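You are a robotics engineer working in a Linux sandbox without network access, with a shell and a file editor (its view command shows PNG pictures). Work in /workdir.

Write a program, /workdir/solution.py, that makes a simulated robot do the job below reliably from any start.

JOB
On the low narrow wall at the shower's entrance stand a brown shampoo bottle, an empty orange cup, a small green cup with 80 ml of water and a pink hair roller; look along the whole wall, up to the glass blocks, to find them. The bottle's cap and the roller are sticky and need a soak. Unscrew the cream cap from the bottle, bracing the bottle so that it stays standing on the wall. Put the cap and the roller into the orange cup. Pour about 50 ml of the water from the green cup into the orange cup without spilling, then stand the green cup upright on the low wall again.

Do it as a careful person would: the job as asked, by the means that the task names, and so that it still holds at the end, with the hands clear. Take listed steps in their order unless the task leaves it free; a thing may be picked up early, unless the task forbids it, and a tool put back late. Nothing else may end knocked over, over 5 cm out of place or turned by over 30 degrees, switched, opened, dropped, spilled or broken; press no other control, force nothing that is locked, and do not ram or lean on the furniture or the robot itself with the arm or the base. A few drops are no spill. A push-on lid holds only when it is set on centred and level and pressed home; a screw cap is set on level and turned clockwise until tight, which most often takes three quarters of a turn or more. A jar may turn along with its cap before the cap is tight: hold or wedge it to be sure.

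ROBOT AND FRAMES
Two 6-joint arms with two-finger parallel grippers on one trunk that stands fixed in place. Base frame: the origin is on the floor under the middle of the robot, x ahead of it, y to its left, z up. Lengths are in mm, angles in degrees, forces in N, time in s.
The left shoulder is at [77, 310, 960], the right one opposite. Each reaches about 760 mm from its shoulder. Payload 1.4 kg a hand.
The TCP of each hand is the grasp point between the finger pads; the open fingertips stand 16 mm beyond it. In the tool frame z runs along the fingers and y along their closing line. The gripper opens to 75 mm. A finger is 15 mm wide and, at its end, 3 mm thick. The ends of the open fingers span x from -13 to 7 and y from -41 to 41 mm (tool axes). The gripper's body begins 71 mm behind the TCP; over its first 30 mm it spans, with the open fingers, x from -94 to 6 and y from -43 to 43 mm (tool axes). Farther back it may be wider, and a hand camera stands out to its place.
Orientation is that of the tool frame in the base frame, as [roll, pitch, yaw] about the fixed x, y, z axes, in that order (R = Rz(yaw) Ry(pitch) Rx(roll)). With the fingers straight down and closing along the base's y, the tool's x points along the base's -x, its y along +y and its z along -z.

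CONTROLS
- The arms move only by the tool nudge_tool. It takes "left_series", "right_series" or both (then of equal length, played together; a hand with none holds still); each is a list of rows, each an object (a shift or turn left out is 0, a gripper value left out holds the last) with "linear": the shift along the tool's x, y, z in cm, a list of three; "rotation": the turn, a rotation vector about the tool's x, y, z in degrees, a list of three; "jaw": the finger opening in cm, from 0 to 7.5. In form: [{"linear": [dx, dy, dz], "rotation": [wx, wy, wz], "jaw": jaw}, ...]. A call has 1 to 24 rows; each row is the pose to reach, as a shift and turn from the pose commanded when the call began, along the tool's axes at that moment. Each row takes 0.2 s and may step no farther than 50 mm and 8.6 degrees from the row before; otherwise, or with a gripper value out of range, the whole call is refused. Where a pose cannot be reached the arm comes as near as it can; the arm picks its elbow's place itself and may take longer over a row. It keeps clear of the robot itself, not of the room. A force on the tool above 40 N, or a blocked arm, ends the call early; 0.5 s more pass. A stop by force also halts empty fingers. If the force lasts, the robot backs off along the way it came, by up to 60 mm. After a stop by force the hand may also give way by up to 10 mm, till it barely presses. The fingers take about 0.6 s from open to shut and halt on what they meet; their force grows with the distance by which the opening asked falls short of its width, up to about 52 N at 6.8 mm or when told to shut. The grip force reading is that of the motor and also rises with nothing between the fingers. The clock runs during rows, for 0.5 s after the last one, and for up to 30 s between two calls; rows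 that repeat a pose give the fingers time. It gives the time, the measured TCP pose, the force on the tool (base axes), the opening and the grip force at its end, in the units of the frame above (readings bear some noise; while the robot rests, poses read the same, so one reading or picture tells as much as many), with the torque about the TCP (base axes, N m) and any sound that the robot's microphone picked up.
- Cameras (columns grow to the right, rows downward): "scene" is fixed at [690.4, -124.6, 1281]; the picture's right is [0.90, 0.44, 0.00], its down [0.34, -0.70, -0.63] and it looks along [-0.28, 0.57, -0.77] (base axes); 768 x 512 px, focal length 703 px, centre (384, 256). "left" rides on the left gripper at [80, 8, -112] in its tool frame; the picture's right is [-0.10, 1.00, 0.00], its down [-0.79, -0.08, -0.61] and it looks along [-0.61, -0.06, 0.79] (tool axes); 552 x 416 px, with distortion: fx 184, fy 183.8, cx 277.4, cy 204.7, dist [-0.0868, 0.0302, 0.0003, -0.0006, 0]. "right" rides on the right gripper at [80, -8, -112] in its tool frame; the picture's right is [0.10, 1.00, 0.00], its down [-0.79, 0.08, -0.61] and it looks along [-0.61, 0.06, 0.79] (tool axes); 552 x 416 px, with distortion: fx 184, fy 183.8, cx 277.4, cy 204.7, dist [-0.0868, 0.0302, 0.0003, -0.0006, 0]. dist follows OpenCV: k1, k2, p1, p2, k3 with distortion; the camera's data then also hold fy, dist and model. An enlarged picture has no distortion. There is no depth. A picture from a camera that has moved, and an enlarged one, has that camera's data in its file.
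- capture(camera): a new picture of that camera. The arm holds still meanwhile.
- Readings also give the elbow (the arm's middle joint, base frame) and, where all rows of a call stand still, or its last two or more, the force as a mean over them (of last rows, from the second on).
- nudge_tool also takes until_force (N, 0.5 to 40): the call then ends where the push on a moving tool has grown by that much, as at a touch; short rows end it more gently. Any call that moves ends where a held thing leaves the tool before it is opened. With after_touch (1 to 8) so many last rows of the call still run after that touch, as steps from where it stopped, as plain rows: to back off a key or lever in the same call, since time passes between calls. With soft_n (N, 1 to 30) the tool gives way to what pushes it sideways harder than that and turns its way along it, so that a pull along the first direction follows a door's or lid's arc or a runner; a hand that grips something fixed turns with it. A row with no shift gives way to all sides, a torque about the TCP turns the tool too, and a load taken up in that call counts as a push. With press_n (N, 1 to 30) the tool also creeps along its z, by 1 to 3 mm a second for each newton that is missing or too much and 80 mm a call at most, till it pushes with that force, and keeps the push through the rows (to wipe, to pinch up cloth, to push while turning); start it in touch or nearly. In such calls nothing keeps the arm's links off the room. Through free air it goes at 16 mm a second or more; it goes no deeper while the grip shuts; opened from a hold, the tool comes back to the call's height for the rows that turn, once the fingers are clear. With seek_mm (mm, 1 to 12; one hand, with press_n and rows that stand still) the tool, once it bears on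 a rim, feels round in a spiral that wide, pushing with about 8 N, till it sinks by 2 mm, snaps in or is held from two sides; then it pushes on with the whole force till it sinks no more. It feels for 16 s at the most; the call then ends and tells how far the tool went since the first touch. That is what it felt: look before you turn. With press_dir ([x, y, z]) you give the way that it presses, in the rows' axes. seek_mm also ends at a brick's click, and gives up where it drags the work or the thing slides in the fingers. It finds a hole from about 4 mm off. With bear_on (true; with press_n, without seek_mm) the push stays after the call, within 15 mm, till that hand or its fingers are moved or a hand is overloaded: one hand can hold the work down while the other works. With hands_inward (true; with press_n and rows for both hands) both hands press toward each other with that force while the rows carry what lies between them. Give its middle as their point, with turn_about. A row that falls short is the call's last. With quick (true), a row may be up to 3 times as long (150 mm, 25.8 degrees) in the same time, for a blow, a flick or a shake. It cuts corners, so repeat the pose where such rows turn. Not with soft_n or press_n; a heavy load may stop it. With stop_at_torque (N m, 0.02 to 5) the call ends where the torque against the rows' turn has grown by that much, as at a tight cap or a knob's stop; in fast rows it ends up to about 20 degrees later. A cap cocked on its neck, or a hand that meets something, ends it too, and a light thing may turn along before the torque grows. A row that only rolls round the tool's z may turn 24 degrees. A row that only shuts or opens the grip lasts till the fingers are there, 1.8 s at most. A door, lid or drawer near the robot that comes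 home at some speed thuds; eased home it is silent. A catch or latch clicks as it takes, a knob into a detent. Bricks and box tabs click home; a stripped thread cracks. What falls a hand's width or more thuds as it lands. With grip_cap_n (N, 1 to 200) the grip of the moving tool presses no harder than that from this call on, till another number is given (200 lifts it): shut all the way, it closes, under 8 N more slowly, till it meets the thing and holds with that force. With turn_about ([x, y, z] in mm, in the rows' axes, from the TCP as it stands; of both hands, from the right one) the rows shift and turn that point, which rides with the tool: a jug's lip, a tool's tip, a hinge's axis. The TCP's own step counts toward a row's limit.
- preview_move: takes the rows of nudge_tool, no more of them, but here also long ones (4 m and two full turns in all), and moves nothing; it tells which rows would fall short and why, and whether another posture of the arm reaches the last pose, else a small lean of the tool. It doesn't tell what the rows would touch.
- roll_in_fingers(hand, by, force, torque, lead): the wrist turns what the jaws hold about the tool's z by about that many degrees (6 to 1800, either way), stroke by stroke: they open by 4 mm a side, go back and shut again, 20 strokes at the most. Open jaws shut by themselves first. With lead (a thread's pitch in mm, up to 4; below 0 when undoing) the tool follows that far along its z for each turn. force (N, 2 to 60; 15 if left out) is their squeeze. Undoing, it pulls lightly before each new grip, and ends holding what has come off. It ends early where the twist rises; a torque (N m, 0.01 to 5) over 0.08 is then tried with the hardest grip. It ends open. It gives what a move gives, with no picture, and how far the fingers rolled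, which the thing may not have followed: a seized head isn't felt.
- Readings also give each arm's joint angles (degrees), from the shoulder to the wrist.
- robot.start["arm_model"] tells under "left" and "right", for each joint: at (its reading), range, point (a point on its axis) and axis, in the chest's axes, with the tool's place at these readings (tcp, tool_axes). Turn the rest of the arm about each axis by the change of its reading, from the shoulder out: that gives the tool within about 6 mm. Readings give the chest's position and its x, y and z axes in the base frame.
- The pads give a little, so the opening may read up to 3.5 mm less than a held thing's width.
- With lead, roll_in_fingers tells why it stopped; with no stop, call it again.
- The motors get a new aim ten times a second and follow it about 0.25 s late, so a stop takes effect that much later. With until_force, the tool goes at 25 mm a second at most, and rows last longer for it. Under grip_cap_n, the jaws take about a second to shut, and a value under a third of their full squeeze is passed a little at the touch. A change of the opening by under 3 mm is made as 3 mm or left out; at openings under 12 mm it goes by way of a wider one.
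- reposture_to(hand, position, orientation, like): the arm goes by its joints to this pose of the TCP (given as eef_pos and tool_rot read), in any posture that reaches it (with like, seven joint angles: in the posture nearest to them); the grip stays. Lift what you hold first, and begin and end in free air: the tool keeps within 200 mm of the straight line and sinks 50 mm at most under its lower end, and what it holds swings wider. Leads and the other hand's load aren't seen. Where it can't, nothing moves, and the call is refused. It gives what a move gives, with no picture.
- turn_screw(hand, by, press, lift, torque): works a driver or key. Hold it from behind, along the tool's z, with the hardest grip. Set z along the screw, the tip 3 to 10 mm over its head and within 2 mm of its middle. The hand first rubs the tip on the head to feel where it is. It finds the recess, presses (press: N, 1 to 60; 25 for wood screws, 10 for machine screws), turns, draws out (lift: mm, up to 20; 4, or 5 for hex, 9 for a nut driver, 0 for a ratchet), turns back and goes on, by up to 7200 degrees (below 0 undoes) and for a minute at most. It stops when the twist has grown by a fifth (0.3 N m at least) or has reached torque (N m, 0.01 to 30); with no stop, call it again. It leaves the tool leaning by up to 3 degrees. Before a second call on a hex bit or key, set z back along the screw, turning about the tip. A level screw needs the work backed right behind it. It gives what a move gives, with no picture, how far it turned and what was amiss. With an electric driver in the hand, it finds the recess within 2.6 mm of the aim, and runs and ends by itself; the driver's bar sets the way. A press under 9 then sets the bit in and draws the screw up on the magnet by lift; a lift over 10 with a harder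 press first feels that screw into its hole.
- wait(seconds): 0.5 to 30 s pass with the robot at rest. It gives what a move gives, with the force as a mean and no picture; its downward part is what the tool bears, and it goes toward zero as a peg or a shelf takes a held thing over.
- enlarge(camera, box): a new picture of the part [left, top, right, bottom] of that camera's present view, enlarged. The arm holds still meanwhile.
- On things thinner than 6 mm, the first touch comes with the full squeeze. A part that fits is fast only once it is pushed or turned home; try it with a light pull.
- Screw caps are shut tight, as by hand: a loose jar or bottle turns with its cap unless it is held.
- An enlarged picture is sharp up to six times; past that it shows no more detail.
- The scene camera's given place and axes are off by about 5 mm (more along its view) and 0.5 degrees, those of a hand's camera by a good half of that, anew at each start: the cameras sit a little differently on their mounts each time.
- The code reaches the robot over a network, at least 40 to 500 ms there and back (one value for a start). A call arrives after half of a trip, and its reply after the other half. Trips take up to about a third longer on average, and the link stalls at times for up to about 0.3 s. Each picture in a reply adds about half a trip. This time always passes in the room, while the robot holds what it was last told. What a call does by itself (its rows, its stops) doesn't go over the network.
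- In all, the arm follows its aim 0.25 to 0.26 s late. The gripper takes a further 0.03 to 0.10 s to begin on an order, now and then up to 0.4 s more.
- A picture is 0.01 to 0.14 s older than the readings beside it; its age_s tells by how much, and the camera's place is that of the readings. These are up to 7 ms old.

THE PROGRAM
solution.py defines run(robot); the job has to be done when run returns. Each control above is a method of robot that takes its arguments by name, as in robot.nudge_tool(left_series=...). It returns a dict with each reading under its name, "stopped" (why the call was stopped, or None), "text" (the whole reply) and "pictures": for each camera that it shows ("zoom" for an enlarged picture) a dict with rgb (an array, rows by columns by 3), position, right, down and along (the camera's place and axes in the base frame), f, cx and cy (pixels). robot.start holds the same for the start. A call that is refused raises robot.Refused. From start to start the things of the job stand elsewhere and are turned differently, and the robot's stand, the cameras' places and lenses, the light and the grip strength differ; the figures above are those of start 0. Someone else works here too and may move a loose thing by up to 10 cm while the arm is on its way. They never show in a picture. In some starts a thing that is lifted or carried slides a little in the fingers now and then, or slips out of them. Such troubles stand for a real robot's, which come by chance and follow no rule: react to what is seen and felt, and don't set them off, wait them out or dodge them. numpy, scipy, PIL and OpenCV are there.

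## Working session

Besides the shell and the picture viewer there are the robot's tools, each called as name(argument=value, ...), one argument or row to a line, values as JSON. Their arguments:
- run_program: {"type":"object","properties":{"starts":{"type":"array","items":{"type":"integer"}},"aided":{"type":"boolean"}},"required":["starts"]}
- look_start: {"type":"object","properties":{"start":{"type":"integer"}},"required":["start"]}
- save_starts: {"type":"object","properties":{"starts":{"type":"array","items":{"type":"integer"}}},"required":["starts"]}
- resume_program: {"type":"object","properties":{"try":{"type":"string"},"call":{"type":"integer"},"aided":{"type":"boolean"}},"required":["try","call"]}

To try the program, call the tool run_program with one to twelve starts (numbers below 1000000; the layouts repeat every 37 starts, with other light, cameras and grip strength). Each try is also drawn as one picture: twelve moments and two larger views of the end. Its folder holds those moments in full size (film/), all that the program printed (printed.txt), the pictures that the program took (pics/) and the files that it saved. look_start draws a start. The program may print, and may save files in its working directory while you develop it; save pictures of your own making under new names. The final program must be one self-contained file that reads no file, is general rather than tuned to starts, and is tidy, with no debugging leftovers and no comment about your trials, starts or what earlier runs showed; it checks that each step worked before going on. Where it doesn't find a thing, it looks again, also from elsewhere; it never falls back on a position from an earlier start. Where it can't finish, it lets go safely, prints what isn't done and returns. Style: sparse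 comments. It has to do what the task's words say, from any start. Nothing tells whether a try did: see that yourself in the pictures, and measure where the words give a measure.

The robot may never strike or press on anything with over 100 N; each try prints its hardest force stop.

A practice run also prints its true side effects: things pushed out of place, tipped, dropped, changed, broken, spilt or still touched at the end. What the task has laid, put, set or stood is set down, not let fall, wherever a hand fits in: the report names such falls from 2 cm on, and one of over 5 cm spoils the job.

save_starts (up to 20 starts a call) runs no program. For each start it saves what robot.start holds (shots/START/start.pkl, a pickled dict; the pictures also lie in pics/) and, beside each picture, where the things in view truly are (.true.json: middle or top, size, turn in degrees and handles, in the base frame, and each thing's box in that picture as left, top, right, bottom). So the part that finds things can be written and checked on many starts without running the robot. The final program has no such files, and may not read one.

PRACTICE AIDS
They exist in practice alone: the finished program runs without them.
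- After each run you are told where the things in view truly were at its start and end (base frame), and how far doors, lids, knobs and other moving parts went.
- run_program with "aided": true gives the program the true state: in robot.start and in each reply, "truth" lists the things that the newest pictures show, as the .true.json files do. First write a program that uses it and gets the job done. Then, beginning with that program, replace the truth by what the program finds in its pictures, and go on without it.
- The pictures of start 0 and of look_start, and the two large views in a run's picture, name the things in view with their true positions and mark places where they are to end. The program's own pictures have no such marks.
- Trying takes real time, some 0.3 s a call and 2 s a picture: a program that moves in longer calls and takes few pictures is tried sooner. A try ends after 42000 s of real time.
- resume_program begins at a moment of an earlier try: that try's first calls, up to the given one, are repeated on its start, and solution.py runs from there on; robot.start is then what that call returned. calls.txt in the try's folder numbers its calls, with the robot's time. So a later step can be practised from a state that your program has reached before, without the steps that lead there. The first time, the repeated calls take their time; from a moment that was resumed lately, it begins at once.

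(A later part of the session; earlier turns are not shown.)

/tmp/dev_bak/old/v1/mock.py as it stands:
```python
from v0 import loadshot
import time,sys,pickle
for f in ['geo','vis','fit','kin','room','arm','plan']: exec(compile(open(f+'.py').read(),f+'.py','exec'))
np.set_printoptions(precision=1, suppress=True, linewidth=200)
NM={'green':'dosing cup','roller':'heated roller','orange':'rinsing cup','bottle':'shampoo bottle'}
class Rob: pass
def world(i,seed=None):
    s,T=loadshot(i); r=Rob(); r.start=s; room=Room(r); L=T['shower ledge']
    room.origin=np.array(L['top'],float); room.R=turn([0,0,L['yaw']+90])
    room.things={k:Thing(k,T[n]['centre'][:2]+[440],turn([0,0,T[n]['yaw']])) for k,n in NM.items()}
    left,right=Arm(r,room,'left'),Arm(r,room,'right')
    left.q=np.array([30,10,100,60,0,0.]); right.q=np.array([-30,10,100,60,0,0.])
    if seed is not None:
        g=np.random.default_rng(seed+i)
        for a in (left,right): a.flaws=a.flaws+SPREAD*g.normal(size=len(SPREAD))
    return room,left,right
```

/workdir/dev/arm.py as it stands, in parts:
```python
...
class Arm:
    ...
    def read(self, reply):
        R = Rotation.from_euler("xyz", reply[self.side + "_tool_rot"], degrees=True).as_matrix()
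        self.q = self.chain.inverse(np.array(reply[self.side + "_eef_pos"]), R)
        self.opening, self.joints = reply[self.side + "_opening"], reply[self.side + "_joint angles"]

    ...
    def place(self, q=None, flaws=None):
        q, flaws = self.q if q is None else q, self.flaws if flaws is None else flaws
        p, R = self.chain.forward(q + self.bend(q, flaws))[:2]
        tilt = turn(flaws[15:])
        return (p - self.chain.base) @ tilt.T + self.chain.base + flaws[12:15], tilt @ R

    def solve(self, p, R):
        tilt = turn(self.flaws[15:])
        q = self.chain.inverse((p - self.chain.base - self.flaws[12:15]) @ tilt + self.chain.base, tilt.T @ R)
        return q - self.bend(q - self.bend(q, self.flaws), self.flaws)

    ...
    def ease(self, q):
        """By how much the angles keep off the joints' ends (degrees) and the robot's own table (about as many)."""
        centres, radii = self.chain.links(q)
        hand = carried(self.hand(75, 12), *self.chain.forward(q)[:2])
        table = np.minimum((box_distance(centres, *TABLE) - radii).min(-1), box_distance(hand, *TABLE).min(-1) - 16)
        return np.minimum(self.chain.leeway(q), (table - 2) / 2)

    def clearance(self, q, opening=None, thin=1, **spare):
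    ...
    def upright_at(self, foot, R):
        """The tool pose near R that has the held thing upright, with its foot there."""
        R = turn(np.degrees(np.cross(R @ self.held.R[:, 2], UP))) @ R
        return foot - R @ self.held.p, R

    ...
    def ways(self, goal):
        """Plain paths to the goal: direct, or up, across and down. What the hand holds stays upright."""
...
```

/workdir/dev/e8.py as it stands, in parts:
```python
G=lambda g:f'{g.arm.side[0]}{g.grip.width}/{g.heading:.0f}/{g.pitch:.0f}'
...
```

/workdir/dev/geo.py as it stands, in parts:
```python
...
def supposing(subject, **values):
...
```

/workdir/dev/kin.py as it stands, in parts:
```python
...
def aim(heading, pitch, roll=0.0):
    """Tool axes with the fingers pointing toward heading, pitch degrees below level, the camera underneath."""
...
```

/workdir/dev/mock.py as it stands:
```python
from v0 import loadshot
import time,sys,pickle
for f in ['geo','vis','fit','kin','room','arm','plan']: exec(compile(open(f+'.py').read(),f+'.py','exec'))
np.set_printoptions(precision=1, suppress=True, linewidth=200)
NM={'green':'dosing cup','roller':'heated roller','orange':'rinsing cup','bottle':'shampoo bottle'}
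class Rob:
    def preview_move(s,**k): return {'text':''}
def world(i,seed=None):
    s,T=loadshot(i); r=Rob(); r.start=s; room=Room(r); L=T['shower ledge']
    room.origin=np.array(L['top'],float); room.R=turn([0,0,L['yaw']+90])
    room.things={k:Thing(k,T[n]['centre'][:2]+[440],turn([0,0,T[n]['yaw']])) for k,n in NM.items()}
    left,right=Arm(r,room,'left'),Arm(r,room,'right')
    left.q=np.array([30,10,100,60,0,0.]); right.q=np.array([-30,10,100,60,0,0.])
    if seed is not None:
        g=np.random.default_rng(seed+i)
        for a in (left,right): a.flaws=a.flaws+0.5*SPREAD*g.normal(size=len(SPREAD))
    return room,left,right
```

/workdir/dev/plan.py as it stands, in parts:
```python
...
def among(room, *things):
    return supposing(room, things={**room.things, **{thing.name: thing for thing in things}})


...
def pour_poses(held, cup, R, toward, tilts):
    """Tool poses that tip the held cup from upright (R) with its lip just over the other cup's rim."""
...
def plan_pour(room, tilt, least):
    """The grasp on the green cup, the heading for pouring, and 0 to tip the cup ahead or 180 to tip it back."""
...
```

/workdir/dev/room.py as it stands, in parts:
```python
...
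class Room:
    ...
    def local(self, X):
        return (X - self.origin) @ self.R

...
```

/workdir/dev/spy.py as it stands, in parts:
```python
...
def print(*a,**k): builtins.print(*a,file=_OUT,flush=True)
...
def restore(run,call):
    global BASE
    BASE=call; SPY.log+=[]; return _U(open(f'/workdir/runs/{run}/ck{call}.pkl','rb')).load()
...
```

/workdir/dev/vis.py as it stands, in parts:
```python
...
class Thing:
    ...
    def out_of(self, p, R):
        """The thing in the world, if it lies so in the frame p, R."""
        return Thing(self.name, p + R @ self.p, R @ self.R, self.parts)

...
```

run_program(
  starts=[17,0,20,1,35,34,14,33],
  aided=true,
)

```text
start 17: the program ran to its end; ended at 718 s after 458 calls; force stops 0; side effects: none; picture: runs/041_start17/film.png
truly, at the start (base frame, mm): shampoo bottle middle [628.0, 443.0, 521.0], turned -147.0 degrees; shampoo bottle cap middle [628.0, 443.0, 615.0], turned -147.0 degrees; rinsing cup middle [478.0, 256.0, 488.0], turned -137.0 degrees; heated roller middle [387.0, 164.0, 470.0], turned 106.0 degrees; dosing cup middle [560.0, 327.0, 470.0], turned 125.0 degrees; shower ledge top [516.0, 304.0, 440.0], turned -45.0 degrees; washing machine soap drawer middle [475.0, -326.0, 770.0], slid to 0.0 (shut 0.0, open 200.0)
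truly, at the end (base frame, mm): shampoo bottle middle [627.0, 435.0, 521.0], turned -146.0 degrees; shampoo bottle cap middle [489.0, 260.0, 457.0], turned -125.0 degrees; rinsing cup middle [487.0, 264.0, 488.0], turned -137.0 degrees; heated roller middle [492.0, 270.0, 497.0], turned 134.0 degrees; dosing cup middle [551.0, 338.0, 470.0], turned 124.0 degrees; shower ledge top [516.0, 304.0, 440.0], turned -45.0 degrees; washing machine program dial middle [283.0, -389.0, 776.0], turned to -0.0 degrees (shut 0.0, open 315.0); washing machine soap drawer middle [475.0, -326.0, 770.0], slid to 0.0 (shut 0.0, open 200.0); washing machine power button middle [179.0, -504.0, 760.0], slid to -0.0 (shut 0.0, open 2.0); washing machine start button middle [104.0, -578.0, 760.0], slid to -0.0 (shut 0.0, open 2.0)
truly, parts that move: washing machine soap drawer slides from 0 (shut) to 200 (open) mm: 0 at the start, 0 to 0 on the way, 0 at the end; washing machine program dial turns from 0 (shut) to 315 (open) degrees: -0 at the start, -0 to -0 on the way, -0 at the end; washing machine power button slides from 0 (shut) to 2 (open) mm: -0 at the start, -0 to -0 on the way, -0 at the end; washing machine start button slides from 0 (shut) to 2 (open) mm: -0 at the start, -0 to -0 on the way, -0 at the end
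ml 63.6
373 Trouble: the green does not show where it was
ml 63.6
ml 10.8
458 Done.

start 0: the program ran to its end; ended at 1097 s after 763 calls; force stops 0; side effects: none; picture: runs/041_start0/film.png
truly, at the start (base frame, mm): shampoo bottle middle [654.0, 463.0, 521.0], turned -44.0 degrees; shampoo bottle cap middle [654.0, 463.0, 615.0], turned -44.0 degrees; rinsing cup middle [426.0, 214.0, 488.0], turned -45.0 degrees; heated roller middle [363.0, 179.0, 470.0], turned 24.0 degrees; dosing cup middle [513.0, 286.0, 470.0], turned 142.0 degrees; shower ledge top [516.0, 304.0, 440.0], turned -45.0 degrees; washing machine soap drawer middle [475.0, -326.0, 770.0], slid to 0.0 (shut 0.0, open 200.0); washing machine program dial middle [283.0, -389.0, 776.0], turned to -0.0 degrees (shut 0.0, open 315.0)
truly, at the end (base frame, mm): shampoo bottle middle [658.0, 455.0, 521.0], turned -50.0 degrees; shampoo bottle cap middle [419.0, 217.0, 458.0], turned 110.0 degrees; rinsing cup middle [427.0, 216.0, 488.0], turned -45.0 degrees; heated roller middle [432.0, 214.0, 498.0], turned 36.0 degrees; dosing cup middle [519.0, 295.0, 470.0], turned 141.0 degrees; shower ledge top [516.0, 304.0, 440.0], turned -45.0 degrees; washing machine program dial middle [283.0, -389.0, 776.0], turned to -0.0 degrees (shut 0.0, open 315.0); washing machine soap drawer middle [475.0, -326.0, 770.0], slid to 0.0 (shut 0.0, open 200.0); washing machine power button middle [179.0, -504.0, 760.0], slid to -0.0 (shut 0.0, open 2.0)
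truly, parts that move: washing machine soap drawer slides from 0 (shut) to 200 (open) mm: 0 at the start, 0 to 0 on the way, 0 at the end; washing machine program dial turns from 0 (shut) to 315 (open) degrees: -0 at the start, -0 to -0 on the way, -0 at the end; washing machine power button slides from 0 (shut) to 2 (open) mm: -0 at the start, -0 to -0 on the way, -0 at the end; washing machine start button slides from 0 (shut) to 2 (open) mm: -0 at the start, -0 to -0 on the way, -0 at the end
330 Trouble: something holds the right arm back
341 Trouble: moved: bottle
ml 60.6
ml 8.1
702 Trouble: the bottle or the orange cup is out of its place
763 Done.

start 20: the program ran to its end; ended at 731 s after 459 calls; force stops 0; side effects: none; picture: runs/041_start20/film.png
truly, at the start (base frame, mm): shampoo bottle middle [535.0, 9.0, 521.0], turned 53.0 degrees; shampoo bottle cap middle [535.0, 9.0, 615.0], turned 52.0 degrees; rinsing cup middle [351.0, -140.0, 488.0], turned 130.0 degrees; heated roller middle [243.0, -235.0, 470.0], turned -151.0 degrees; dosing cup middle [448.0, -59.0, 470.0], turned -173.0 degrees; shower ledge top [374.0, -120.0, 440.0], turned -45.0 degrees
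truly, at the end (base frame, mm): shampoo bottle middle [521.0, 7.0, 521.0], turned 54.0 degrees; shampoo bottle cap middle [350.0, -132.0, 458.0], turned 46.0 degrees; rinsing cup middle [350.0, -141.0, 488.0], turned 133.0 degrees; heated roller middle [349.0, -148.0, 497.0], turned -144.0 degrees; dosing cup middle [419.0, -81.0, 470.0], turned -108.0 degrees; shower ledge top [374.0, -120.0, 440.0], turned -45.0 degrees
truly, parts that move: washing machine soap drawer slides from 0 (shut) to 200 (open) mm: 0 at the start, 0 to 0 on the way, 0 at the end; washing machine program dial turns from 0 (shut) to 315 (open) degrees: -0 at the start, -0 to -0 on the way, -0 at the end
329 Trouble: moved: roller
ml 62.6
ml 11.2
459 Done.

start 1: the program ran to its end; ended at 530 s after 363 calls; force stops 0; side effects: none; picture: runs/041_start1/film.png
truly, at the start (base frame, mm): shampoo bottle middle [351.0, 266.0, 521.0], turned -117.0 degrees; shampoo bottle cap middle [351.0, 266.0, 615.0], turned -117.0 degrees; rinsing cup middle [348.0, 76.0, 488.0], turned 55.0 degrees; heated roller middle [354.0, -14.0, 470.0], turned 17.0 degrees; dosing cup middle [350.0, 168.0, 470.0], turned 0.0 degrees; shower ledge top [350.0, 180.0, 440.0], turned 0.0 degrees
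truly, at the end (base frame, mm): shampoo bottle middle [339.0, 245.0, 521.0], turned -109.0 degrees; shampoo bottle cap middle [348.0, 52.0, 458.0], turned -134.0 degrees; rinsing cup middle [357.0, 53.0, 488.0], turned 54.0 degrees; heated roller middle [364.0, 54.0, 497.0], turned 29.0 degrees; dosing cup middle [348.0, 172.0, 470.0], turned 2.0 degrees; shower ledge top [350.0, 180.0, 440.0], turned 0.0 degrees; washing machine program dial middle [675.0, -475.0, 776.0], turned to -0.0 degrees (shut 0.0, open 315.0)
truly, parts that move: washing machine soap drawer slides from 0 (shut) to 200 (open) mm: 0 at the start, 0 to 0 on the way, 0 at the end; washing machine program dial turns from 0 (shut) to 315 (open) degrees: -0 at the start, -0 to -0 on the way, -0 at the end
ml 61.6
ml 6.9
363 Done.

start 35: the program ran to its end; ended at 819 s after 510 calls; force stops 0; side effects: none; picture: runs/041_start35/film.png
truly, at the start (base frame, mm): shampoo bottle middle [358.0, 269.0, 521.0], turned 168.0 degrees; shampoo bottle cap middle [358.0, 269.0, 615.0], turned 168.0 degrees; rinsing cup middle [340.0, 35.0, 488.0], turned 98.0 degrees; heated roller middle [329.0, -113.0, 470.0], turned -80.0 degrees; dosing cup middle [357.0, 160.0, 470.0], turned -130.0 degrees; shower ledge top [350.0, 80.0, 440.0], turned 0.0 degrees
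truly, at the end (base frame, mm): shampoo bottle middle [361.0, 269.0, 521.0], turned 165.0 degrees; shampoo bottle cap middle [355.0, -2.0, 457.0], turned -126.0 degrees; rinsing cup middle [357.0, 6.0, 488.0], turned 99.0 degrees; heated roller middle [358.0, 15.0, 497.0], turned -74.0 degrees; dosing cup middle [352.0, 96.0, 470.0], turned -90.0 degrees; shower ledge top [350.0, 80.0, 440.0], turned 0.0 degrees; washing machine program dial middle [675.0, -575.0, 776.0], turned to -0.0 degrees (shut 0.0, open 315.0)
truly, parts that move: washing machine soap drawer slides from 0 (shut) to 200 (open) mm: 0 at the start, 0 to 0 on the way, 0 at the end; washing machine program dial turns from 0 (shut) to 315 (open) degrees: -0 at the start, -0 to -0 on the way, -0 at the end
369 Trouble: moved: roller
ml 59.7
ml 3.8
510 Done.

start 34: the program ran to its end; ended at 863 s after 521 calls; force stops 0; side effects: none; picture: runs/041_start34/film.png
truly, at the start (base frame, mm): shampoo bottle middle [359.0, 289.0, 521.0], turned 21.0 degrees; shampoo bottle cap middle [359.0, 289.0, 615.0], turned 20.0 degrees; rinsing cup middle [359.0, -3.0, 488.0], turned -177.0 degrees; heated roller middle [355.0, -76.0, 470.0], turned 42.0 degrees; dosing cup middle [339.0, 106.0, 470.0], turned -172.0 degrees; shower ledge top [350.0, 80.0, 440.0], turned 0.0 degrees
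truly, at the end (base frame, mm): shampoo bottle middle [362.0, 258.0, 521.0], turned 19.0 degrees; shampoo bottle cap middle [366.0, 0.0, 458.0], turned 11.0 degrees; rinsing cup middle [358.0, -1.0, 488.0], turned -178.0 degrees; heated roller middle [351.0, -3.0, 497.0], turned 33.0 degrees; dosing cup middle [354.0, 77.0, 470.0], turned -167.0 degrees; shower ledge top [350.0, 80.0, 440.0], turned 0.0 degrees
truly, parts that move: washing machine soap drawer slides from 0 (shut) to 200 (open) mm: 0 at the start, 0 to 0 on the way, 0 at the end; washing machine program dial turns from 0 (shut) to 315 (open) degrees: -0 at the start, -0 to -0 on the way, -0 at the end
ml 63.6
365 Trouble: there is no clear way for the left arm
ml 63.6
415 Trouble: there is no clear way for the left arm
ml 63.6
ml 10.4
521 Done.

start 14: the program ran to its end; ended at 675 s after 394 calls; force stops 0; side effects: none; picture: runs/041_start14/film.png
truly, at the start (base frame, mm): shampoo bottle middle [369.0, 398.0, 521.0], turned -87.0 degrees; shampoo bottle cap middle [369.0, 398.0, 615.0], turned -87.0 degrees; rinsing cup middle [354.0, 100.0, 488.0], turned 102.0 degrees; heated roller middle [352.0, 26.0, 470.0], turned 1.0 degrees; dosing cup middle [345.0, 196.0, 470.0], turned -174.0 degrees; shower ledge top [350.0, 230.0, 440.0], turned 0.0 degrees
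truly, at the end (base frame, mm): shampoo bottle middle [361.0, 390.0, 521.0], turned -90.0 degrees; shampoo bottle cap middle [359.0, 105.0, 456.0], turned -176.0 degrees; rinsing cup middle [355.0, 101.0, 488.0], turned 101.0 degrees; heated roller middle [358.0, 106.0, 497.0], turned 6.0 degrees; dosing cup middle [354.0, 189.0, 470.0], turned -174.0 degrees; shower ledge top [350.0, 230.0, 440.0], turned 0.0 degrees
truly, parts that move: washing machine program dial turns from 0 (shut) to 315 (open) degrees: -0 at the start, -0 to -0 on the way, -0 at the end; washing machine soap drawer slides from 0 (shut) to 200 (open) mm: 0 at the start, 0 to 0 on the way, 0 at the end; washing machine power button slides from 0 (shut) to 2 (open) mm: -0 at the start, -0 to -0 on the way, -0 at the end
ml 62.6
ml 8.5
394 Done.

start 33: the program ran to its end; ended at 946 s after 640 calls; force stops 0; side effects: none; picture: runs/041_start33/film.png
truly, at the start (base frame, mm): shampoo bottle middle [546.0, 77.0, 521.0], turned -134.0 degrees; shampoo bottle cap middle [546.0, 77.0, 615.0], turned -134.0 degrees; rinsing cup middle [406.0, -75.0, 488.0], turned 126.0 degrees; heated roller middle [342.0, -173.0, 470.0], turned 93.0 degrees; dosing cup middle [502.0, -14.0, 470.0], turned -130.0 degrees; shower ledge top [410.0, -84.0, 440.0], turned -45.0 degrees; vanity upper right drawer middle [80.0, 576.0, 490.0], slid to 0.0 (shut 0.0, open 370.0)
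truly, at the end (base frame, mm): shampoo bottle middle [541.0, 52.0, 521.0], turned -138.0 degrees; shampoo bottle cap middle [408.0, -82.0, 457.0], turned 174.0 degrees; rinsing cup middle [411.0, -74.0, 488.0], turned 128.0 degrees; heated roller middle [418.0, -68.0, 497.0], turned 92.0 degrees; dosing cup middle [471.0, -32.0, 470.0], turned 70.0 degrees; shower ledge top [410.0, -84.0, 440.0], turned -45.0 degrees
truly, parts that move: vanity upper right drawer slides from 0 (shut) to 370 (open) mm: 0 at the start, 0 to 0 on the way, 0 at the end; washing machine soap drawer slides from 0 (shut) to 200 (open) mm: 0 at the start, 0 to 0 on the way, 0 at the end
3 Trouble: the wall is not in sight
7 Trouble: the wall is not in sight
ml 63.6
ml 12.4
640 Done.
```

```bash
cd /workdir/runs/041_start0; grep -nE "pick|set_down|brace|!!|comes|in_cup|Trouble|recover|measure" trace.txt | cut -c1-260; echo; grep -n "Trouble: something" -B14 -A12 trace.txt | cut -c1-240
```

```text
38:CK 69 after pick
39:[69 114s cpu1.9]  pick green l58/100/90 green[514, 286, 475] y143 t0
48:CK 86 after set_down
49:[86 132s cpu1.0]  set_down orange[426, 214, 488] y-45 t0 roller[363, 179, 470] y24 t0 bottle[654, 463, 521] y-44 t0 green[521, 296, 470] y143 t0
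66:CK 118 after pick
67:[118 179s cpu1.9]  pick roller l37/240/90 roller[359, 181, 476] y24 t0
76:CK 133 after set_down
77:[133 196s cpu1.0]  set_down orange[426, 214, 488] y-45 t0 bottle[654, 463, 521] y-44 t0 green[521, 296, 470] y143 t0 roller[368, 143, 470] y24 t0
94:CK 164 after pick
95:[164 236s cpu2.2]  pick orange l66/0/90 orange[427, 214, 495] y-45 t0
104:CK 179 after set_down
105:[179 252s cpu1.2]  set_down bottle[654, 463, 521] y-44 t0 green[521, 296, 470] y143 t0 roller[368, 143, 470] y24 t0 orange[412, 188, 488] y-45 t0
122:CK 209 after pick
123:[209 287s cpu1.8]  pick bottle l31/40/40 bottle[651, 461, 524] y-45 t1
133:CK 227 after set_down
134:[227 322s cpu1.1]  set_down green[521, 296, 470] y143 t0 roller[368, 143, 470] y24 t0 orange[412, 188, 488] y-45 t0 bottle[461, 254, 521] y-117 t0
150:CK 257 after brace
151:[257 370s cpu3.0]  brace [ 61.  28. 134.  32.] bottle[460, 255, 521] y-117 t1
166:[284 410s cpu0.0]  comes_away False 29.9 bottle[460, 254, 521] y-117 t0 cap[460, 254, 615] y-37 t0
171:[298 439s cpu0.0]  comes_away False 29.7 bottle[460, 255, 521] y-117 t0 cap[460, 255, 616] y43 t0
176:[312 468s cpu0.0]  comes_away False 29.9 bottle[460, 255, 521] y-117 t0 cap[460, 255, 617] y124 t0
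181:[326 496s cpu0.0]  comes_away True 29.9 bottle[459, 255, 521] y-117 t0 cap[474, 248, 636] y-157 t4
184:Trouble: something holds the right arm back
187:[336 513s cpu0.2]  recover green[523, 297, 470] y142 t0 roller[368, 143, 470] y24 t0 orange[412, 188, 488] y-45 t0 bottle[470, 285, 521] y-112 t0
190:Trouble: moved: bottle
192:[343 530s cpu0.2]  recover green[523, 297, 470] y142 t0 roller[368, 143, 470] y24 t0 orange[412, 188, 488] y-45 t0 bottle[470, 285, 521] y-112 t0
207:[364 555s cpu0.5]  in_cup cap True cap[409, 187, 456] y114 t0
224:CK 394 after pick
225:[394 600s cpu1.8]  pick roller l37/230/90 roller[368, 143, 476] y24 t0
240:[419 630s cpu0.3]  in_cup roller True roller[411, 183, 497] y41 t0
243:[424 638s cpu0.6]  measure 60.6
260:CK 449 after pick
261:[449 671s cpu1.6]  pick orange l66/340/90 orange[412, 188, 494] y-45 t0
270:CK 466 after set_down
271:[466 689s cpu1.0]  set_down green[523, 297, 470] y142 t0 bottle[470, 285, 521] y-112 t0 orange[397, 178, 488] y-45 t0
288:CK 499 after pick
289:[499 730s cpu1.7]  pick bottle l41/67/90 bottle[470, 285, 528] y-112 t0
298:CK 515 after set_down
299:[515 748s cpu0.8]  set_down green[523, 297, 470] y142 t0 orange[397, 178, 488] y-45 t0 bottle[452, 227, 521] y-113 t0
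316:CK 548 after pick
317:[548 794s cpu1.8]  pick green l58/290/30 green[526, 298, 476] y141 t1
337:CK 594 after set_down
338:[594 874s cpu1.0]  set_down orange[398, 177, 488] y-46 t0 bottle[452, 227, 521] y-113 t0 green[519, 295, 470] y141 t0
341:[599 883s cpu0.7]  measure 8.1
358:CK 634 after pick
359:[634 926s cpu1.4]  pick bottle l68/-33/30 bottle[452, 228, 527] y-112 t0
369:CK 655 after set_down
370:[655 964s cpu0.6]  set_down orange[398, 177, 488] y-46 t0 green[519, 295, 470] y141 t0 bottle[650, 450, 521] y-53 t0
387:CK 677 after pick
388:[677 991s cpu1.1]  pick orange l66/30/90 orange[397, 177, 493] y-46 t0
397:CK 698 after set_down
398:[698 1014s cpu0.7]  set_down green[519, 295, 470] y141 t0 bottle[650, 450, 521] y-53 t0 orange[427, 216, 488] y-45 t0
401:Trouble: the bottle or the orange cup is out of its place
404:[705 1024s cpu0.3]  recover green[519, 295, 470] y141 t0 bottle[650, 450, 521] y-53 t0 orange[427, 216, 488] y-45 t0
421:CK 738 after pick
422:[738 1062s cpu1.2]  pick bottle l68/38/30 bottle[648, 449, 524] y-53 t0
429:  !! 754 nudge_tool None ['left hand out of reach, approached as far as the arm can: row 1 (row 1: the arm is stretched; short by 0.0 mm and 3.0 degrees)']
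433:CK 759 after set_down
434:[759 1086s cpu0.6]  set_down green[519, 295, 470] y141 t0 orange[427, 216, 488] y-45 t0 bottle[658, 455, 521] y-50 t0

170-[294 426s cpu0.0] l jaw (0, 40) 29.7
171-[298 439s cpu0.0]  comes_away False 29.7 bottle[460, 255, 521] y-117 t0 cap[460, 255, 616] y43 t0
172-[299 440s cpu0.0] l jaw (42,) 41.8
173-[302 448s] l look g1.00/6 r0.00/0 o0.00/0 b0.79/19 vague 1.6 jump [ 0.1 -0.1 -0.7 -0.1 -0.   0.1] things 0.0 0.0 0.0 0.0
174-[307 454s cpu0.0] l line [463.5 249.6 623.3] miss [-0.7 -0.3  0.2  0.1  0.4 -0.1]
175-[308 455s cpu0.0] l jaw (0, 40) 29.9
176-[312 468s cpu0.0]  comes_away False 29.9 bottle[460, 255, 521] y-117 t0 cap[460, 255, 617] y124 t0
177-[313 469s cpu0.0] l jaw (42,) 41.8
178-[316 476s] l look g0.83/5 r0.00/0 o0.00/0 b0.93/25 vague 1.6 jump [-0.   0.3 -0.3  0.  -0.  -0.1] things 0.0 0.0 0.0 0.0
179-[321 482s cpu0.0] l line [463.5 249.6 624. ] miss [-1.4 -0.4 -2.1  0.1 -0.  -0.1]
180-[322 484s cpu0.0] l jaw (0, 40) 29.9
181-[326 496s cpu0.0]  comes_away True 29.9 bottle[459, 255, 521] y-117 t0 cap[474, 248, 636] y-157 t4
182-[328 500s cpu0.0] l travel q [  5.  48.  98.  33. -15. -97.] err [-0.12, -0.41, 0.12, -0.34, -0.13, -0.08]
183-[329 500s] l look held 0.93/42 [-4.8  0.3 16.5] [ 10.1  -0.1 -56.4] g0.57/8 r0.00/0 o0.00/0 b0.86/6 vague 2.3 jump [ 0.1 -0.2  0.2 -0.1 -0.   0. ] things 0.0 0.0 0.0 0.0
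184:Trouble: something holds the right arm back
185-[332 504s cpu0.2]  survey unseen  moved 
186-[334 509s cpu0.0] r jaw (62,) 62.3
187-[336 513s cpu0.2]  recover green[523, 297, 470] y142 t0 roller[368, 143, 470] y24 t0 orange[412, 188, 488] y-45 t0 bottle[470, 285, 521] y-112 t0
188-[340 527s cpu1.0] r travel q [ -8.  10. 101.  68.  -0.  -4.] err [0.03, -0.96, 0.36, 0.25, 0.11, 0.33]
189-[341 527s cpu0.3]  survey unseen  moved ['bottle']
190-Trouble: moved: bottle
191-[343 530s cpu0.2]  survey unseen  moved 
192-[343 530s cpu0.2]  recover green[523, 297, 470] y142 t0 roller[368, 143, 470] y24 t0 orange[412, 188, 488] y-45 t0 bottle[470, 285, 521] y-112 t0
193-[344 530s cpu0.2]  survey unseen  moved 
194-[347 538s cpu0.1] l travel q [-13.  84.  68.  41.  -6. -24.] err [0.09, 0.23, -0.5, 0.41, 0.05, 0.36]
195-[348 538s cpu0.4]  survey unseen {'bottle'} moved 
196-[349 538s] l look held 0.91/41 [-4.7 -0.3 16.3] [ 10.6  -0.4 -56.3] g0.00/0 r0.93/38 o0.93/40 b0.40/23 vague 1.8 jump [-0.4 -1.2 -0.5  0.   0.   0. ] things 0.0 1.2 1.7 0.0
```

```bash
cd /workdir/runs/041_start34; grep -n "Trouble: there is no" -B14 -A6 trace.txt | cut -c1-240
```

```text
218-[345 604s cpu0.0] l travel q [-16.  87.  87.  11. -51.  96.] err [0.01, 0.18, -0.02, 0.1, -0.18, 0.53]
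219-[346 604s cpu0.4]  survey unseen {'bottle'} moved 
220-[349 608s cpu0.0] l line [370.8 104.  521.4] miss [-0.9  0.5 -0.5 -0.1 -0.1  0.1]
221-[350 608s] l look o0.95/36 g0.76/59 b0.00/0 vague 1.5 jump [-0.1 -0.2 -1.  -0.1 -0.  -0. ] things 0.7 0.9 0.0
222-[352 612s cpu0.0] l line [362.9  81.4 502.1] miss [-0.2 -0.2 -0.3  0.   0.1  0. ]
223-[353 612s] l look o0.92/33 g0.71/64 b0.00/0 vague 1.3 jump [ 0.  -0.3 -0.1  0.  -0.   0. ] things 0.2 1.1 0.0
224-[358 619s cpu0.0] l line [356.6  64.5 486. ] miss [-0.5 -0.1  0.1 -0.  -0.   0. ]
225-[359 619s] l look o0.88/28 g0.68/56 b0.00/0 vague 1.2 jump [ 0.1  0.7 -0.3  0.  -0.1  0. ] things 0.0 1.4 0.0
226-[361 622s cpu0.0] l line [356.7  63.1 486. ] miss [-0.2  0.1 -0.1 -0.1 -0.1 -0.3]
227-[362 624s cpu0.0] l jaw (0, 20) 58.0
228-[364 627s cpu0.0] l line [356.4  62.2 492.2] miss [ 0.6  0.1  0.3 -0.  -0.1  0. ]
229-[365 627s] l look held 0.84/89 [38.3 -0.1 27.8] [-44.3  -0.2 -36.4] o0.91/29 b0.00/0 vague 1.3 jump [-0.3 -0.1  1.  -0.1  0.1 -0. ] things 0.0 0.0
230-CK 365 after pick
231-[365 627s cpu2.4]  pick green l58/250/40 green[358, 65, 476] y-170 t0
232:Trouble: there is no clear way for the left arm
233-[367 630s cpu0.3]  survey unseen {'bottle'} moved 
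234-[368 632s cpu0.0] l line [356.8  62.2 493.5] miss [ 1.1 -1.4  0.1  0.4 -0.5 -0.3]
235-[369 632s] l look held 0.80/85 [38.4 -0.1 27.4] [-44.3  -0.  -36.3] o0.84/27 b0.00/0 vague 1.3 jump [ 0.3 -0.2 -0.  -0.  -0.1 -0. ] things 0.0 0.0
236-[371 636s cpu1.5] l travel q [-23.  89.  89.  -1. -52.  85.] err [0.04, 0.28, 0.01, -0.35, 0.17, -0.22]
237-[372 636s cpu0.3]  survey unseen {'bottle'} moved 
238-[373 636s] l look held 0.76/81 [38.3 -0.3 27.5] [-44.1  -0.  -36.6] o0.90/35 b0.00/0 vague 1.3 jump [-0.3 -0.2 -0.8  0.   0.1  0. ] things 1.0 0.0
--
257-[397 680s cpu0.0] l travel q [-20.  85.  86.  13. -21. -80.] err [-0.07, 0.01, -0.18, 0.14, 0.14, -0.02]
258-[398 680s cpu0.3]  survey unseen {'bottle'} moved 
259-[399 682s cpu0.0] l line [361.2  83.5 537.7] miss [ 0.6 -0.  -0.5 -0.  -0.3 -0.1]
260-[400 682s] l look o0.88/96 b0.96/27 g0.95/63 vague 1.3 jump [-0.  -0.3  2.3  0.1 -0.  -0. ] things 0.6 0.0 0.4
261-[403 687s cpu0.0] l line [355.6  74.6 509.5] miss [ 0.4 -1.  -0.1  0.1  0.1 -0.1]
262-[404 687s] l look o0.85/93 b0.74/14 g0.99/74 vague 1.2 jump [-0.3  0.1 -0.3  0.1  0.  -0. ] things 0.3 0.0 0.4
263-[407 692s cpu0.0] l line [351.7  67.4 486. ] miss [-0.2  0.5 -0.4  0.  -0.  -0. ]
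264-[408 692s] l look o0.83/84 b0.78/14 g0.97/59 vague 1.1 jump [-0.2 -0.2 -0.   0.1 -0.1 -0.1] things 1.1 0.0 0.9
265-[411 696s cpu0.0] l line [352.1  68.2 486. ] miss [0.4 0.8 0.  0.  0.  0.1]
266-[412 699s cpu0.0] l jaw (0, 20) 56.3
267-[414 702s cpu0.0] l line [354.4  68.4 492. ] miss [ 1.1  0.6  0.6 -0.1 -0.3  0.3]
268-[415 702s] l look held 1.00/122 [-14.7  -0.2  45.7] [ 20.5   0.1 -53.5] o0.84/84 b0.75/15 vague 1.2 jump [-0.  -0.1 -0.1 -0.1  0.   0. ] things 1.0 0.0
269-CK 415 after pick
270-[415 702s cpu1.8]  pick green l58/60/110 green[356, 66, 476] y-167 t0
271:Trouble: there is no clear way for the left arm
272-[417 705s cpu0.3]  survey unseen {'bottle'} moved 
273-[418 707s cpu0.0] l line [355.5  68.9 492.6] miss [ 2.7  0.4  0.5  0.5 -0.3 -0. ]
274-[419 707s] l look held 0.98/123 [-14.4  -0.5  45.4] [ 20.4   0.  -53.5] o0.86/82 b0.76/16 vague 1.2 jump [ 0.2 -0.2  0.3 -0.1 -0.   0. ] things 0.8 0.0
275-[421 709s cpu0.0] l travel q [-21.  91.  82.  11. -22. -81.] err [0.25, 0.21, -0.05, -0.18, 0.13, -0.21]
276-[422 709s cpu0.4]  survey unseen {'bottle'} moved 
277-[423 709s] l look held 0.99/137 [-12.7  -0.9  45.3] [ 19.5   0.4 -53.9] o0.82/82 b1.00/13 vague 1.3 jump [-0.3  0.2  0.   0.   0.1  0. ] things 0.5 0.0
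```

```bash
cd /workdir/dev; cat pic.py t_ck.py replay.py | head -70; python3 - <<'E'
import pickle,numpy as np
np.set_printoptions(precision=1,suppress=True,linewidth=200)
st,log=pickle.load(open('../runs/041_start0/log.pkl','rb'))
for i in list(range(252,259))+list(range(322,340)):
    n,kw,e=log[i-1]
    T={t['name']:t for t in e.get('truth',[]) or []}
    b=T.get('shampoo bottle')
    print(i,n,{k:(len(v) if isinstance(v,list) and 'series' in k else v) for k,v in kw.items()},e.get('t'),e.get('right_eef_pos'),e.get('right_tool_rot'),e.get('right_opening'),e.get('right_contact_force'),e.get('right_joint angles'),b and (b['centre'],b['tilt']))
E
```

```text
import pickle,sys,cv2,numpy as np
d=sys.argv[1]; import glob; d=glob.glob('/workdir/runs/'+d+'*')[0]
start,log=pickle.load(open(d+'/log.pkl','rb')); ims=[]
for a in sys.argv[2:]:
    n,*box=map(int,a.split(','))
    p=list(log[n-1][2]['pictures'].values())[0]; im=cv2.imdecode(p['rgb'],1)[...,::-1]
    if box: im=im[box[1]:box[3],box[0]:box[2]]
    ims.append(cv2.resize(im,None,fx=400/im.shape[0],fy=400/im.shape[0],interpolation=cv2.INTER_CUBIC))
cv2.imwrite('/tmp/p.png',np.hstack(ims))
import sys,os
os.chdir('/tmp/replay'); __name__='solution'
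exec(open('/workdir/solution.py').read()); print=builtins.print
class R0: start={}; Refused=Exception
SPY=Spy(R0)
import sys,pickle,os,glob,cv2,copy
d=glob.glob('/workdir/runs/'+sys.argv[1]+'*')[0]
src=open(sys.argv[2] if len(sys.argv)>2 else d+'/solution.py').read()
start,log=pickle.load(open(d+'/log.pkl','rb'))
os.makedirs('/tmp/replay',exist_ok=True); os.chdir('/tmp/replay')
class Refused(Exception): pass
class R:
    Refused=Refused; start=start; i=0
    def __getattr__(s,name):
        def call(**kw):
            n,k,o=log[s.i]; s.i+=1
            assert n==name,(s.i,n,name)
            o=dict(o)
            if o.get('pictures'): o['pictures']={c:{**p,'rgb':cv2.imdecode(p['rgb'],1)} for c,p in o['pictures'].items()}
            return o
        return call
G={'__name__':'solution'}; exec(compile(src,'solution.py','exec'),G); G['run'](R())
252 enlarge {'camera': 'right', 'box': [0, 0, 552, 416]} None None None None None None ([461.0, 254.0, 521.0], 0)
253 nudge_tool {'right_series': 3} 363.3 [443.6, 239.1, 581.6] [-169.5, 63.8, -106.1] 62.0 [3.8, 4.8, -5.2] [53.1, 105.2, 0.0, 39.5, -28.7, 81.8, -9.1] ([461.0, 254.0, 521.0], 0)
254 nudge_tool {'right_series': 2} 364.4 [444.2, 241.7, 586.6] [-169.5, 64.2, -106.2] 62.0 [3.1, 3.8, -4.3] [53.2, 104.4, 0.0, 40.2, -29.0, 81.9, -8.9] ([461.0, 254.0, 521.0], 0)
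255 nudge_tool {'right_series': 2} 365.4 [443.7, 243.6, 588.4] [-169.4, 64.5, -105.8] 62.0 [-3.3, -4.1, 2.3] [53.3, 104.4, 0.0, 40.0, -29.1, 81.7, -8.9] ([461.0, 254.0, 521.0], 0)
256 nudge_tool {'right_series': 3, 'grip_cap_n': 30} 367.7 [444.3, 244.7, 590.1] [-168.6, 64.8, -104.9] 38.3 [-1.5, -3.2, 0.9] [53.3, 104.4, 0.0, 39.8, -29.3, 81.6, -9.2] ([460.0, 255.0, 521.0], 1)
257 nudge_tool {'right_series': 8} 370.1 [444.4, 244.0, 587.5] [-169.1, 65.0, -105.7] 38.3 [5.0, 7.0, 0.1] [53.3, 105.1, 0.0, 39.2, -29.5, 81.7, -8.8] ([460.0, 255.0, 521.0], 1)
258 nudge_tool {'left_series': 3, 'grip_cap_n': 200} 371.7 [443.5, 244.5, 587.2] [-169.1, 65.1, -105.5] 38.3 [2.8, 3.4, 1.8] [53.3, 105.1, 0.0, 39.3, -29.7, 81.7, -8.8] ([460.0, 255.0, 521.0], 1)
322 nudge_tool {'left_series': 3, 'grip_cap_n': 40} 483.8 [442.9, 243.7, 587.0] [-169.6, 65.0, -106.0] 38.3 [1.1, 0.3, 4.6] [53.3, 104.9, 0.0, 39.7, -29.8, 81.5, -8.7] ([459.0, 255.0, 521.0], 0)
323 nudge_tool {'left_series': 17} 487.8 [442.9, 243.7, 586.9] [-169.5, 65.0, -105.8] 38.3 [1.8, 0.5, 4.6] [53.3, 104.9, 0.0, 39.7, -29.8, 81.5, -8.8] ([459.0, 255.0, 521.0], 0)
324 nudge_tool {'left_series': 17} 491.9 [442.9, 243.7, 586.9] [-169.6, 65.0, -105.8] 38.3 [0.4, 1.3, 3.8] [53.3, 104.9, 0.0, 39.7, -29.8, 81.5, -8.8] ([459.0, 255.0, 521.0], 0)
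325 nudge_tool {'left_series': 8} 494.2 [442.9, 243.6, 586.9] [-169.7, 65.0, -106.0] 38.3 [0.6, 1.3, 4.0] [53.3, 104.9, 0.0, 39.7, -29.8, 81.5, -8.7] ([459.0, 255.0, 521.0], 0)
326 nudge_tool {'left_series': 8} 496.5 [443.0, 243.6, 586.9] [-169.7, 65.0, -106.1] 38.3 [0.9, 0.5, 4.3] [53.3, 104.9, 0.0, 39.7, -29.8, 81.5, -8.7] ([459.0, 255.0, 521.0], 0)
327 preview_move {'left_series': 13} None None None None None None ([459.0, 255.0, 521.0], 0)
328 nudge_tool {'left_series': 13} 499.9 [443.0, 243.6, 586.9] [-169.8, 65.0, -106.1] 38.3 [1.4, 0.8, 4.3] [53.3, 104.9, 0.0, 39.7, -29.8, 81.5, -8.7] ([459.0, 255.0, 521.0], 0)
329 enlarge {'camera': 'left', 'box': [0, 0, 552, 416]} None None None None None None ([459.0, 255.0, 521.0], 0)
330 nudge_tool {'right_series': 8} 502.6 [445.0, 246.6, 590.9] [-169.1, 64.3, -105.6] 38.3 [1.5, 0.6, -0.1] [53.4, 104.7, 0.0, 38.3, -27.6, 81.9, -9.0] ([459.0, 256.0, 521.0], 1)
331 wait {'seconds': 1} 504.3 [444.8, 246.5, 590.7] [-169.2, 64.3, -105.7] 38.3 [0.7, 0.3, 0.3] [53.4, 104.7, 0.0, 38.3, -27.6, 81.9, -9.0] ([459.0, 256.0, 521.0], 1)
332 enlarge {'camera': 'scene', 'box': [161, 181, 652, 511]} None None None None None None ([459.0, 256.0, 521.0], 1)
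333 nudge_tool {'right_series': 8} 507.2 [452.2, 257.8, 613.4] [-164.8, 68.1, -101.1] 38.3 [-3.9, -4.3, -0.2] [53.4, 103.7, 0.0, 38.5, -30.9, 81.5, -9.3] ([467.0, 271.0, 544.0], 3)
334 nudge_tool {'right_series': 3, 'grip_cap_n': 200} 508.7 [459.9, 269.0, 637.4] [-159.0, 72.0, -95.5] 62.3 [-0.3, 0.2, -2.1] [53.4, 103.1, 0.0, 37.5, -33.6, 81.4, -9.3] ([470.0, 285.0, 521.0], 0)
335 preview_move {'right_series': 9} None None None None None None ([470.0, 285.0, 521.0], 0)
336 nudge_tool {'right_series': 19} 513.3 [444.7, 238.6, 675.5] [-170.9, 51.5, -106.6] 62.3 [3.6, 2.8, -3.4] [53.6, 84.2, 0.0, 50.3, -6.3, 83.5, -12.2] ([470.0, 285.0, 521.0], 0)
337 preview_move {'right_series': 24} None None None None None None ([470.0, 285.0, 521.0], 0)
338 nudge_tool {'right_series': 18} 518.9 [557.4, 36.9, 762.8] [-175.8, 38.7, -128.6] 62.3 [5.5, 4.4, -5.1] [33.1, 62.8, 0.0, 65.0, 13.9, 82.8, -14.3] ([470.0, 285.0, 521.0], 0)
339 nudge_tool {'right_series': 18} 523.1 [536.6, -190.2, 923.3] [173.9, 31.1, -157.1] 62.3 [5.9, 1.2, 0.9] [9.7, 32.0, 0.0, 79.0, 39.9, 77.2, -11.6] ([470.0, 285.0, 521.0], 0)
```

```bash
cd /workdir/dev; cat > /tmp/t.py <<'E'
exec(open('/workdir/dev/t_ck.py').read())
import time
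for ck in (365,415):
    job=restore('041_start34',ck); room=job.room; arm=job.left
    print({k:room.local(t.p) for k,t in room.things.items()}, arm.q, job.right.q)
    g=arm.held.out_of(*arm.place()); g=Thing('green',np.r_[g.p[:2],440])
    with among(room,g), supposing(arm,held=None):
        for least in 7,3.5,0.5:
            o=plan_pour(room,70,least); print(least,o and (G(o[0]),o[1:]))
            if o: break
    grasp,heading,way=o
    R = arm.upright_at(g.p, aim(heading, grasp.pitch))[1]
    goal=arm.solve(*pour_poses(arm.held, room.things["orange"], R, aim(heading + way, 0)[:, 2], np.array([0])))[0]
    print(goal,arm.clearance(np.array([arm.q,goal])),arm.ease(np.array([arm.q,goal])))
    for path in arm.ways(goal):
        print(len(path),np.abs(np.diff(path,axis=0)).max().round(),arm.ease(path).min().round(1),arm.clearance(path,thin=2).min().round(1))
E
python3 /tmp/t.py
```

```text
{'orange': array([-79.7,  -7.8,   0. ]), 'bottle': array([181.4, -11.3,   0. ])} [-23.7  92.5  83.7   0.6 -50.9  84.9] [ -9.1   6.7 102.8  68.3  -1.1   1.4]
7 ('l58/250/40', (np.float64(240.0), 0))
[-22.3  89.5  69.4  31.6 -51.  102.4] [5.4 9.8] [25.5 15.6]
8 5.0 15.6 4.3
108 358.0 -61.4 -1.7
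16 6.0 15.6 3.8
118 358.0 -61.4 -1.7
20 6.0 15.6 3.7
122 358.0 -61.4 2.9
25 6.0 15.5 3.7
127 358.0 -61.5 3.7
32 6.0 15.5 3.6
134 358.0 -61.5 3.6
42 5.0 15.4 3.6
144 358.0 -61.5 3.6
8 5.0 15.6 4.3
108 358.0 -61.4 -1.7
19 6.0 15.6 1.1
121 358.0 -62.2 -1.7
22 6.0 15.6 2.9
124 358.0 -62.2 1.8
26 6.0 15.6 4.1
128 358.0 -62.2 4.1
33 6.0 15.6 3.9
135 358.0 -62.2 3.9
43 5.0 15.6 3.7
145 358.0 -62.2 3.7
8 5.0 15.6 4.3
108 358.0 -61.4 -1.7
23 6.0 15.6 -0.5
125 358.0 -61.2 -1.3
25 6.0 15.6 2.1
127 358.0 -61.2 2.1
28 6.0 15.6 3.4
130 358.0 -61.2 3.4
34 6.0 15.6 4.6
136 358.0 -61.2 4.6
43 6.0 15.6 4.1
145 358.0 -61.2 4.1
{'orange': array([-78.4,  -7.7,   0. ]), 'bottle': array([181.4, -11.3,   0. ])} [-22.6  94.5  77.3  10.7 -21.3 -82.8] [ -9.2   6.7 102.8  68.3  -1.    1.4]
7 ('l58/60/110', (np.float64(40.0), 180))
[-23.3 104.6  32.7  52.9 -20.1 -61.7] [ 4.1 10.2] [23.5  6.9]
10 9.0 6.9 0.6
104 356.0 -61.3 -1.7
20 12.0 6.9 1.7
115 356.0 -61.3 -1.7
24 10.0 6.9 3.6
119 356.0 -61.4 3.7
28 8.0 6.9 4.0
123 356.0 -61.4 4.0
36 7.0 6.9 4.0
131 356.0 -61.5 4.0
46 7.0 6.9 3.9
141 356.0 -61.6 3.9
10 9.0 6.9 0.6
104 356.0 -61.3 -1.7
22 8.0 6.9 -1.7
117 356.0 -61.6 -1.7
25 7.0 6.9 -1.6
120 356.0 -61.6 -1.7
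29 7.0 6.9 0.4
124 356.0 -61.5 0.4
36 6.0 6.9 4.1
131 356.0 -61.5 4.1
46 6.0 6.9 4.1
141 356.0 -61.4 4.1
10 9.0 6.9 0.6
104 356.0 -61.3 -1.7
27 7.0 6.9 -1.6
122 356.0 -60.9 -1.7
28 8.0 6.9 -1.5
123 356.0 -60.9 -1.7
31 8.0 6.9 -1.1
126 356.0 -60.8 -1.1
37 8.0 6.9 -0.4
132 356.0 -60.7 -0.4
46 7.0 6.9 4.1
141 356.0 -60.6 4.1
```

```bash
cd /workdir/runs; ls | tr '\n' ' '; ls 041_start0 | grep -v ^ck; grep -rIl "spil" --include=*.txt . | head; cat /workdir/dev/t_water2.py; head -30 041_start0/calls.txt
```

```text
003_start1 004_start17 005_start1 006_start1 006_start17 006_start18 006_start29 006_start8 007_start36 008_start1 009_start1 010_start29 011_start29 012_start3 013_start3 014_start16 014_start3 015_start16 015_start3 016_start16 017_start16 018_start16 019_start16 020_start16 021_start16 022_start16 023_start16 024_start21 024_start3 024_start8 025_start16 026_start16 027_start16 028_start16 029_start16 030_start16 031_start1 031_start16 031_start18 031_start29 031_start3 031_start7 032_start29 033_start3 034_start3 035_start3 036_start3 037_start16 038_start0 038_start1 038_start18 038_start29 038_start33 038_start7 039_start0 040_start11 040_start16 040_start17 040_start20 040_start26 040_start6 041_start0 041_start1 041_start14 041_start17 041_start20 041_start33 041_start34 041_start35 calls.txt
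film
film.png
log.pkl
pics
printed.txt
solution.py
trace.txt
views.pkl
from mock import *
out=[]
for i in range(40):
    s,T=loadshot(i); v=View(s['pictures']['scene'])
    cup=Thing('green',T['dosing cup']['centre'][:2]+[440]); m,_=fit(v,[cup],[standing(cup,20)],reaches=(12,8,5,3,2,1,1))
    heights=np.arange(10,58,.25); away=aim(bearing(cup.p-v.p)+np.arange(-20,21,5),0)[...,2]
    X=cup.p+heights[:,None,None]*UP+(23.3+.09*heights)[:,None,None]*away
    sat=np.median(sample(v.hsv[...,1],v.project(X)),1); rise=sat[24:]-sat[:-24]; k=rise.argmax()
    l=heights[k+12]
    if sound(m[0]) and rise[k]>.1: out.append(l); print(i,l,round(water(l)),round(rise[k],2),end=' | ')
print(np.mean(out),np.sort(out))
print(T['dosing cup'])
1 0.1 s capture
2 1.3 s enlarge
3 2.0 s enlarge
4 2.3 s enlarge
5 3.1 s preview_move
6 6.6 s nudge_tool
7 10.0 s nudge_tool
8 10.2 s enlarge
9 10.5 s enlarge
10 11.3 s preview_move
11 13.6 s nudge_tool
12 13.7 s enlarge
13 14.5 s preview_move
14 19.8 s nudge_tool
15 25.0 s nudge_tool
16 30.3 s nudge_tool
17 30.4 s enlarge
18 30.7 s enlarge
19 31.3 s preview_move
20 35.7 s nudge_tool
21 40.2 s nudge_tool
22 40.3 s enlarge
23 40.6 s enlarge
24 41.9 s preview_move
25 46.0 s nudge_tool
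26 50.1 s nudge_tool
27 54.2 s nudge_tool
28 54.5 s preview_move
29 59.5 s nudge_tool
30 59.7 s enlarge
```

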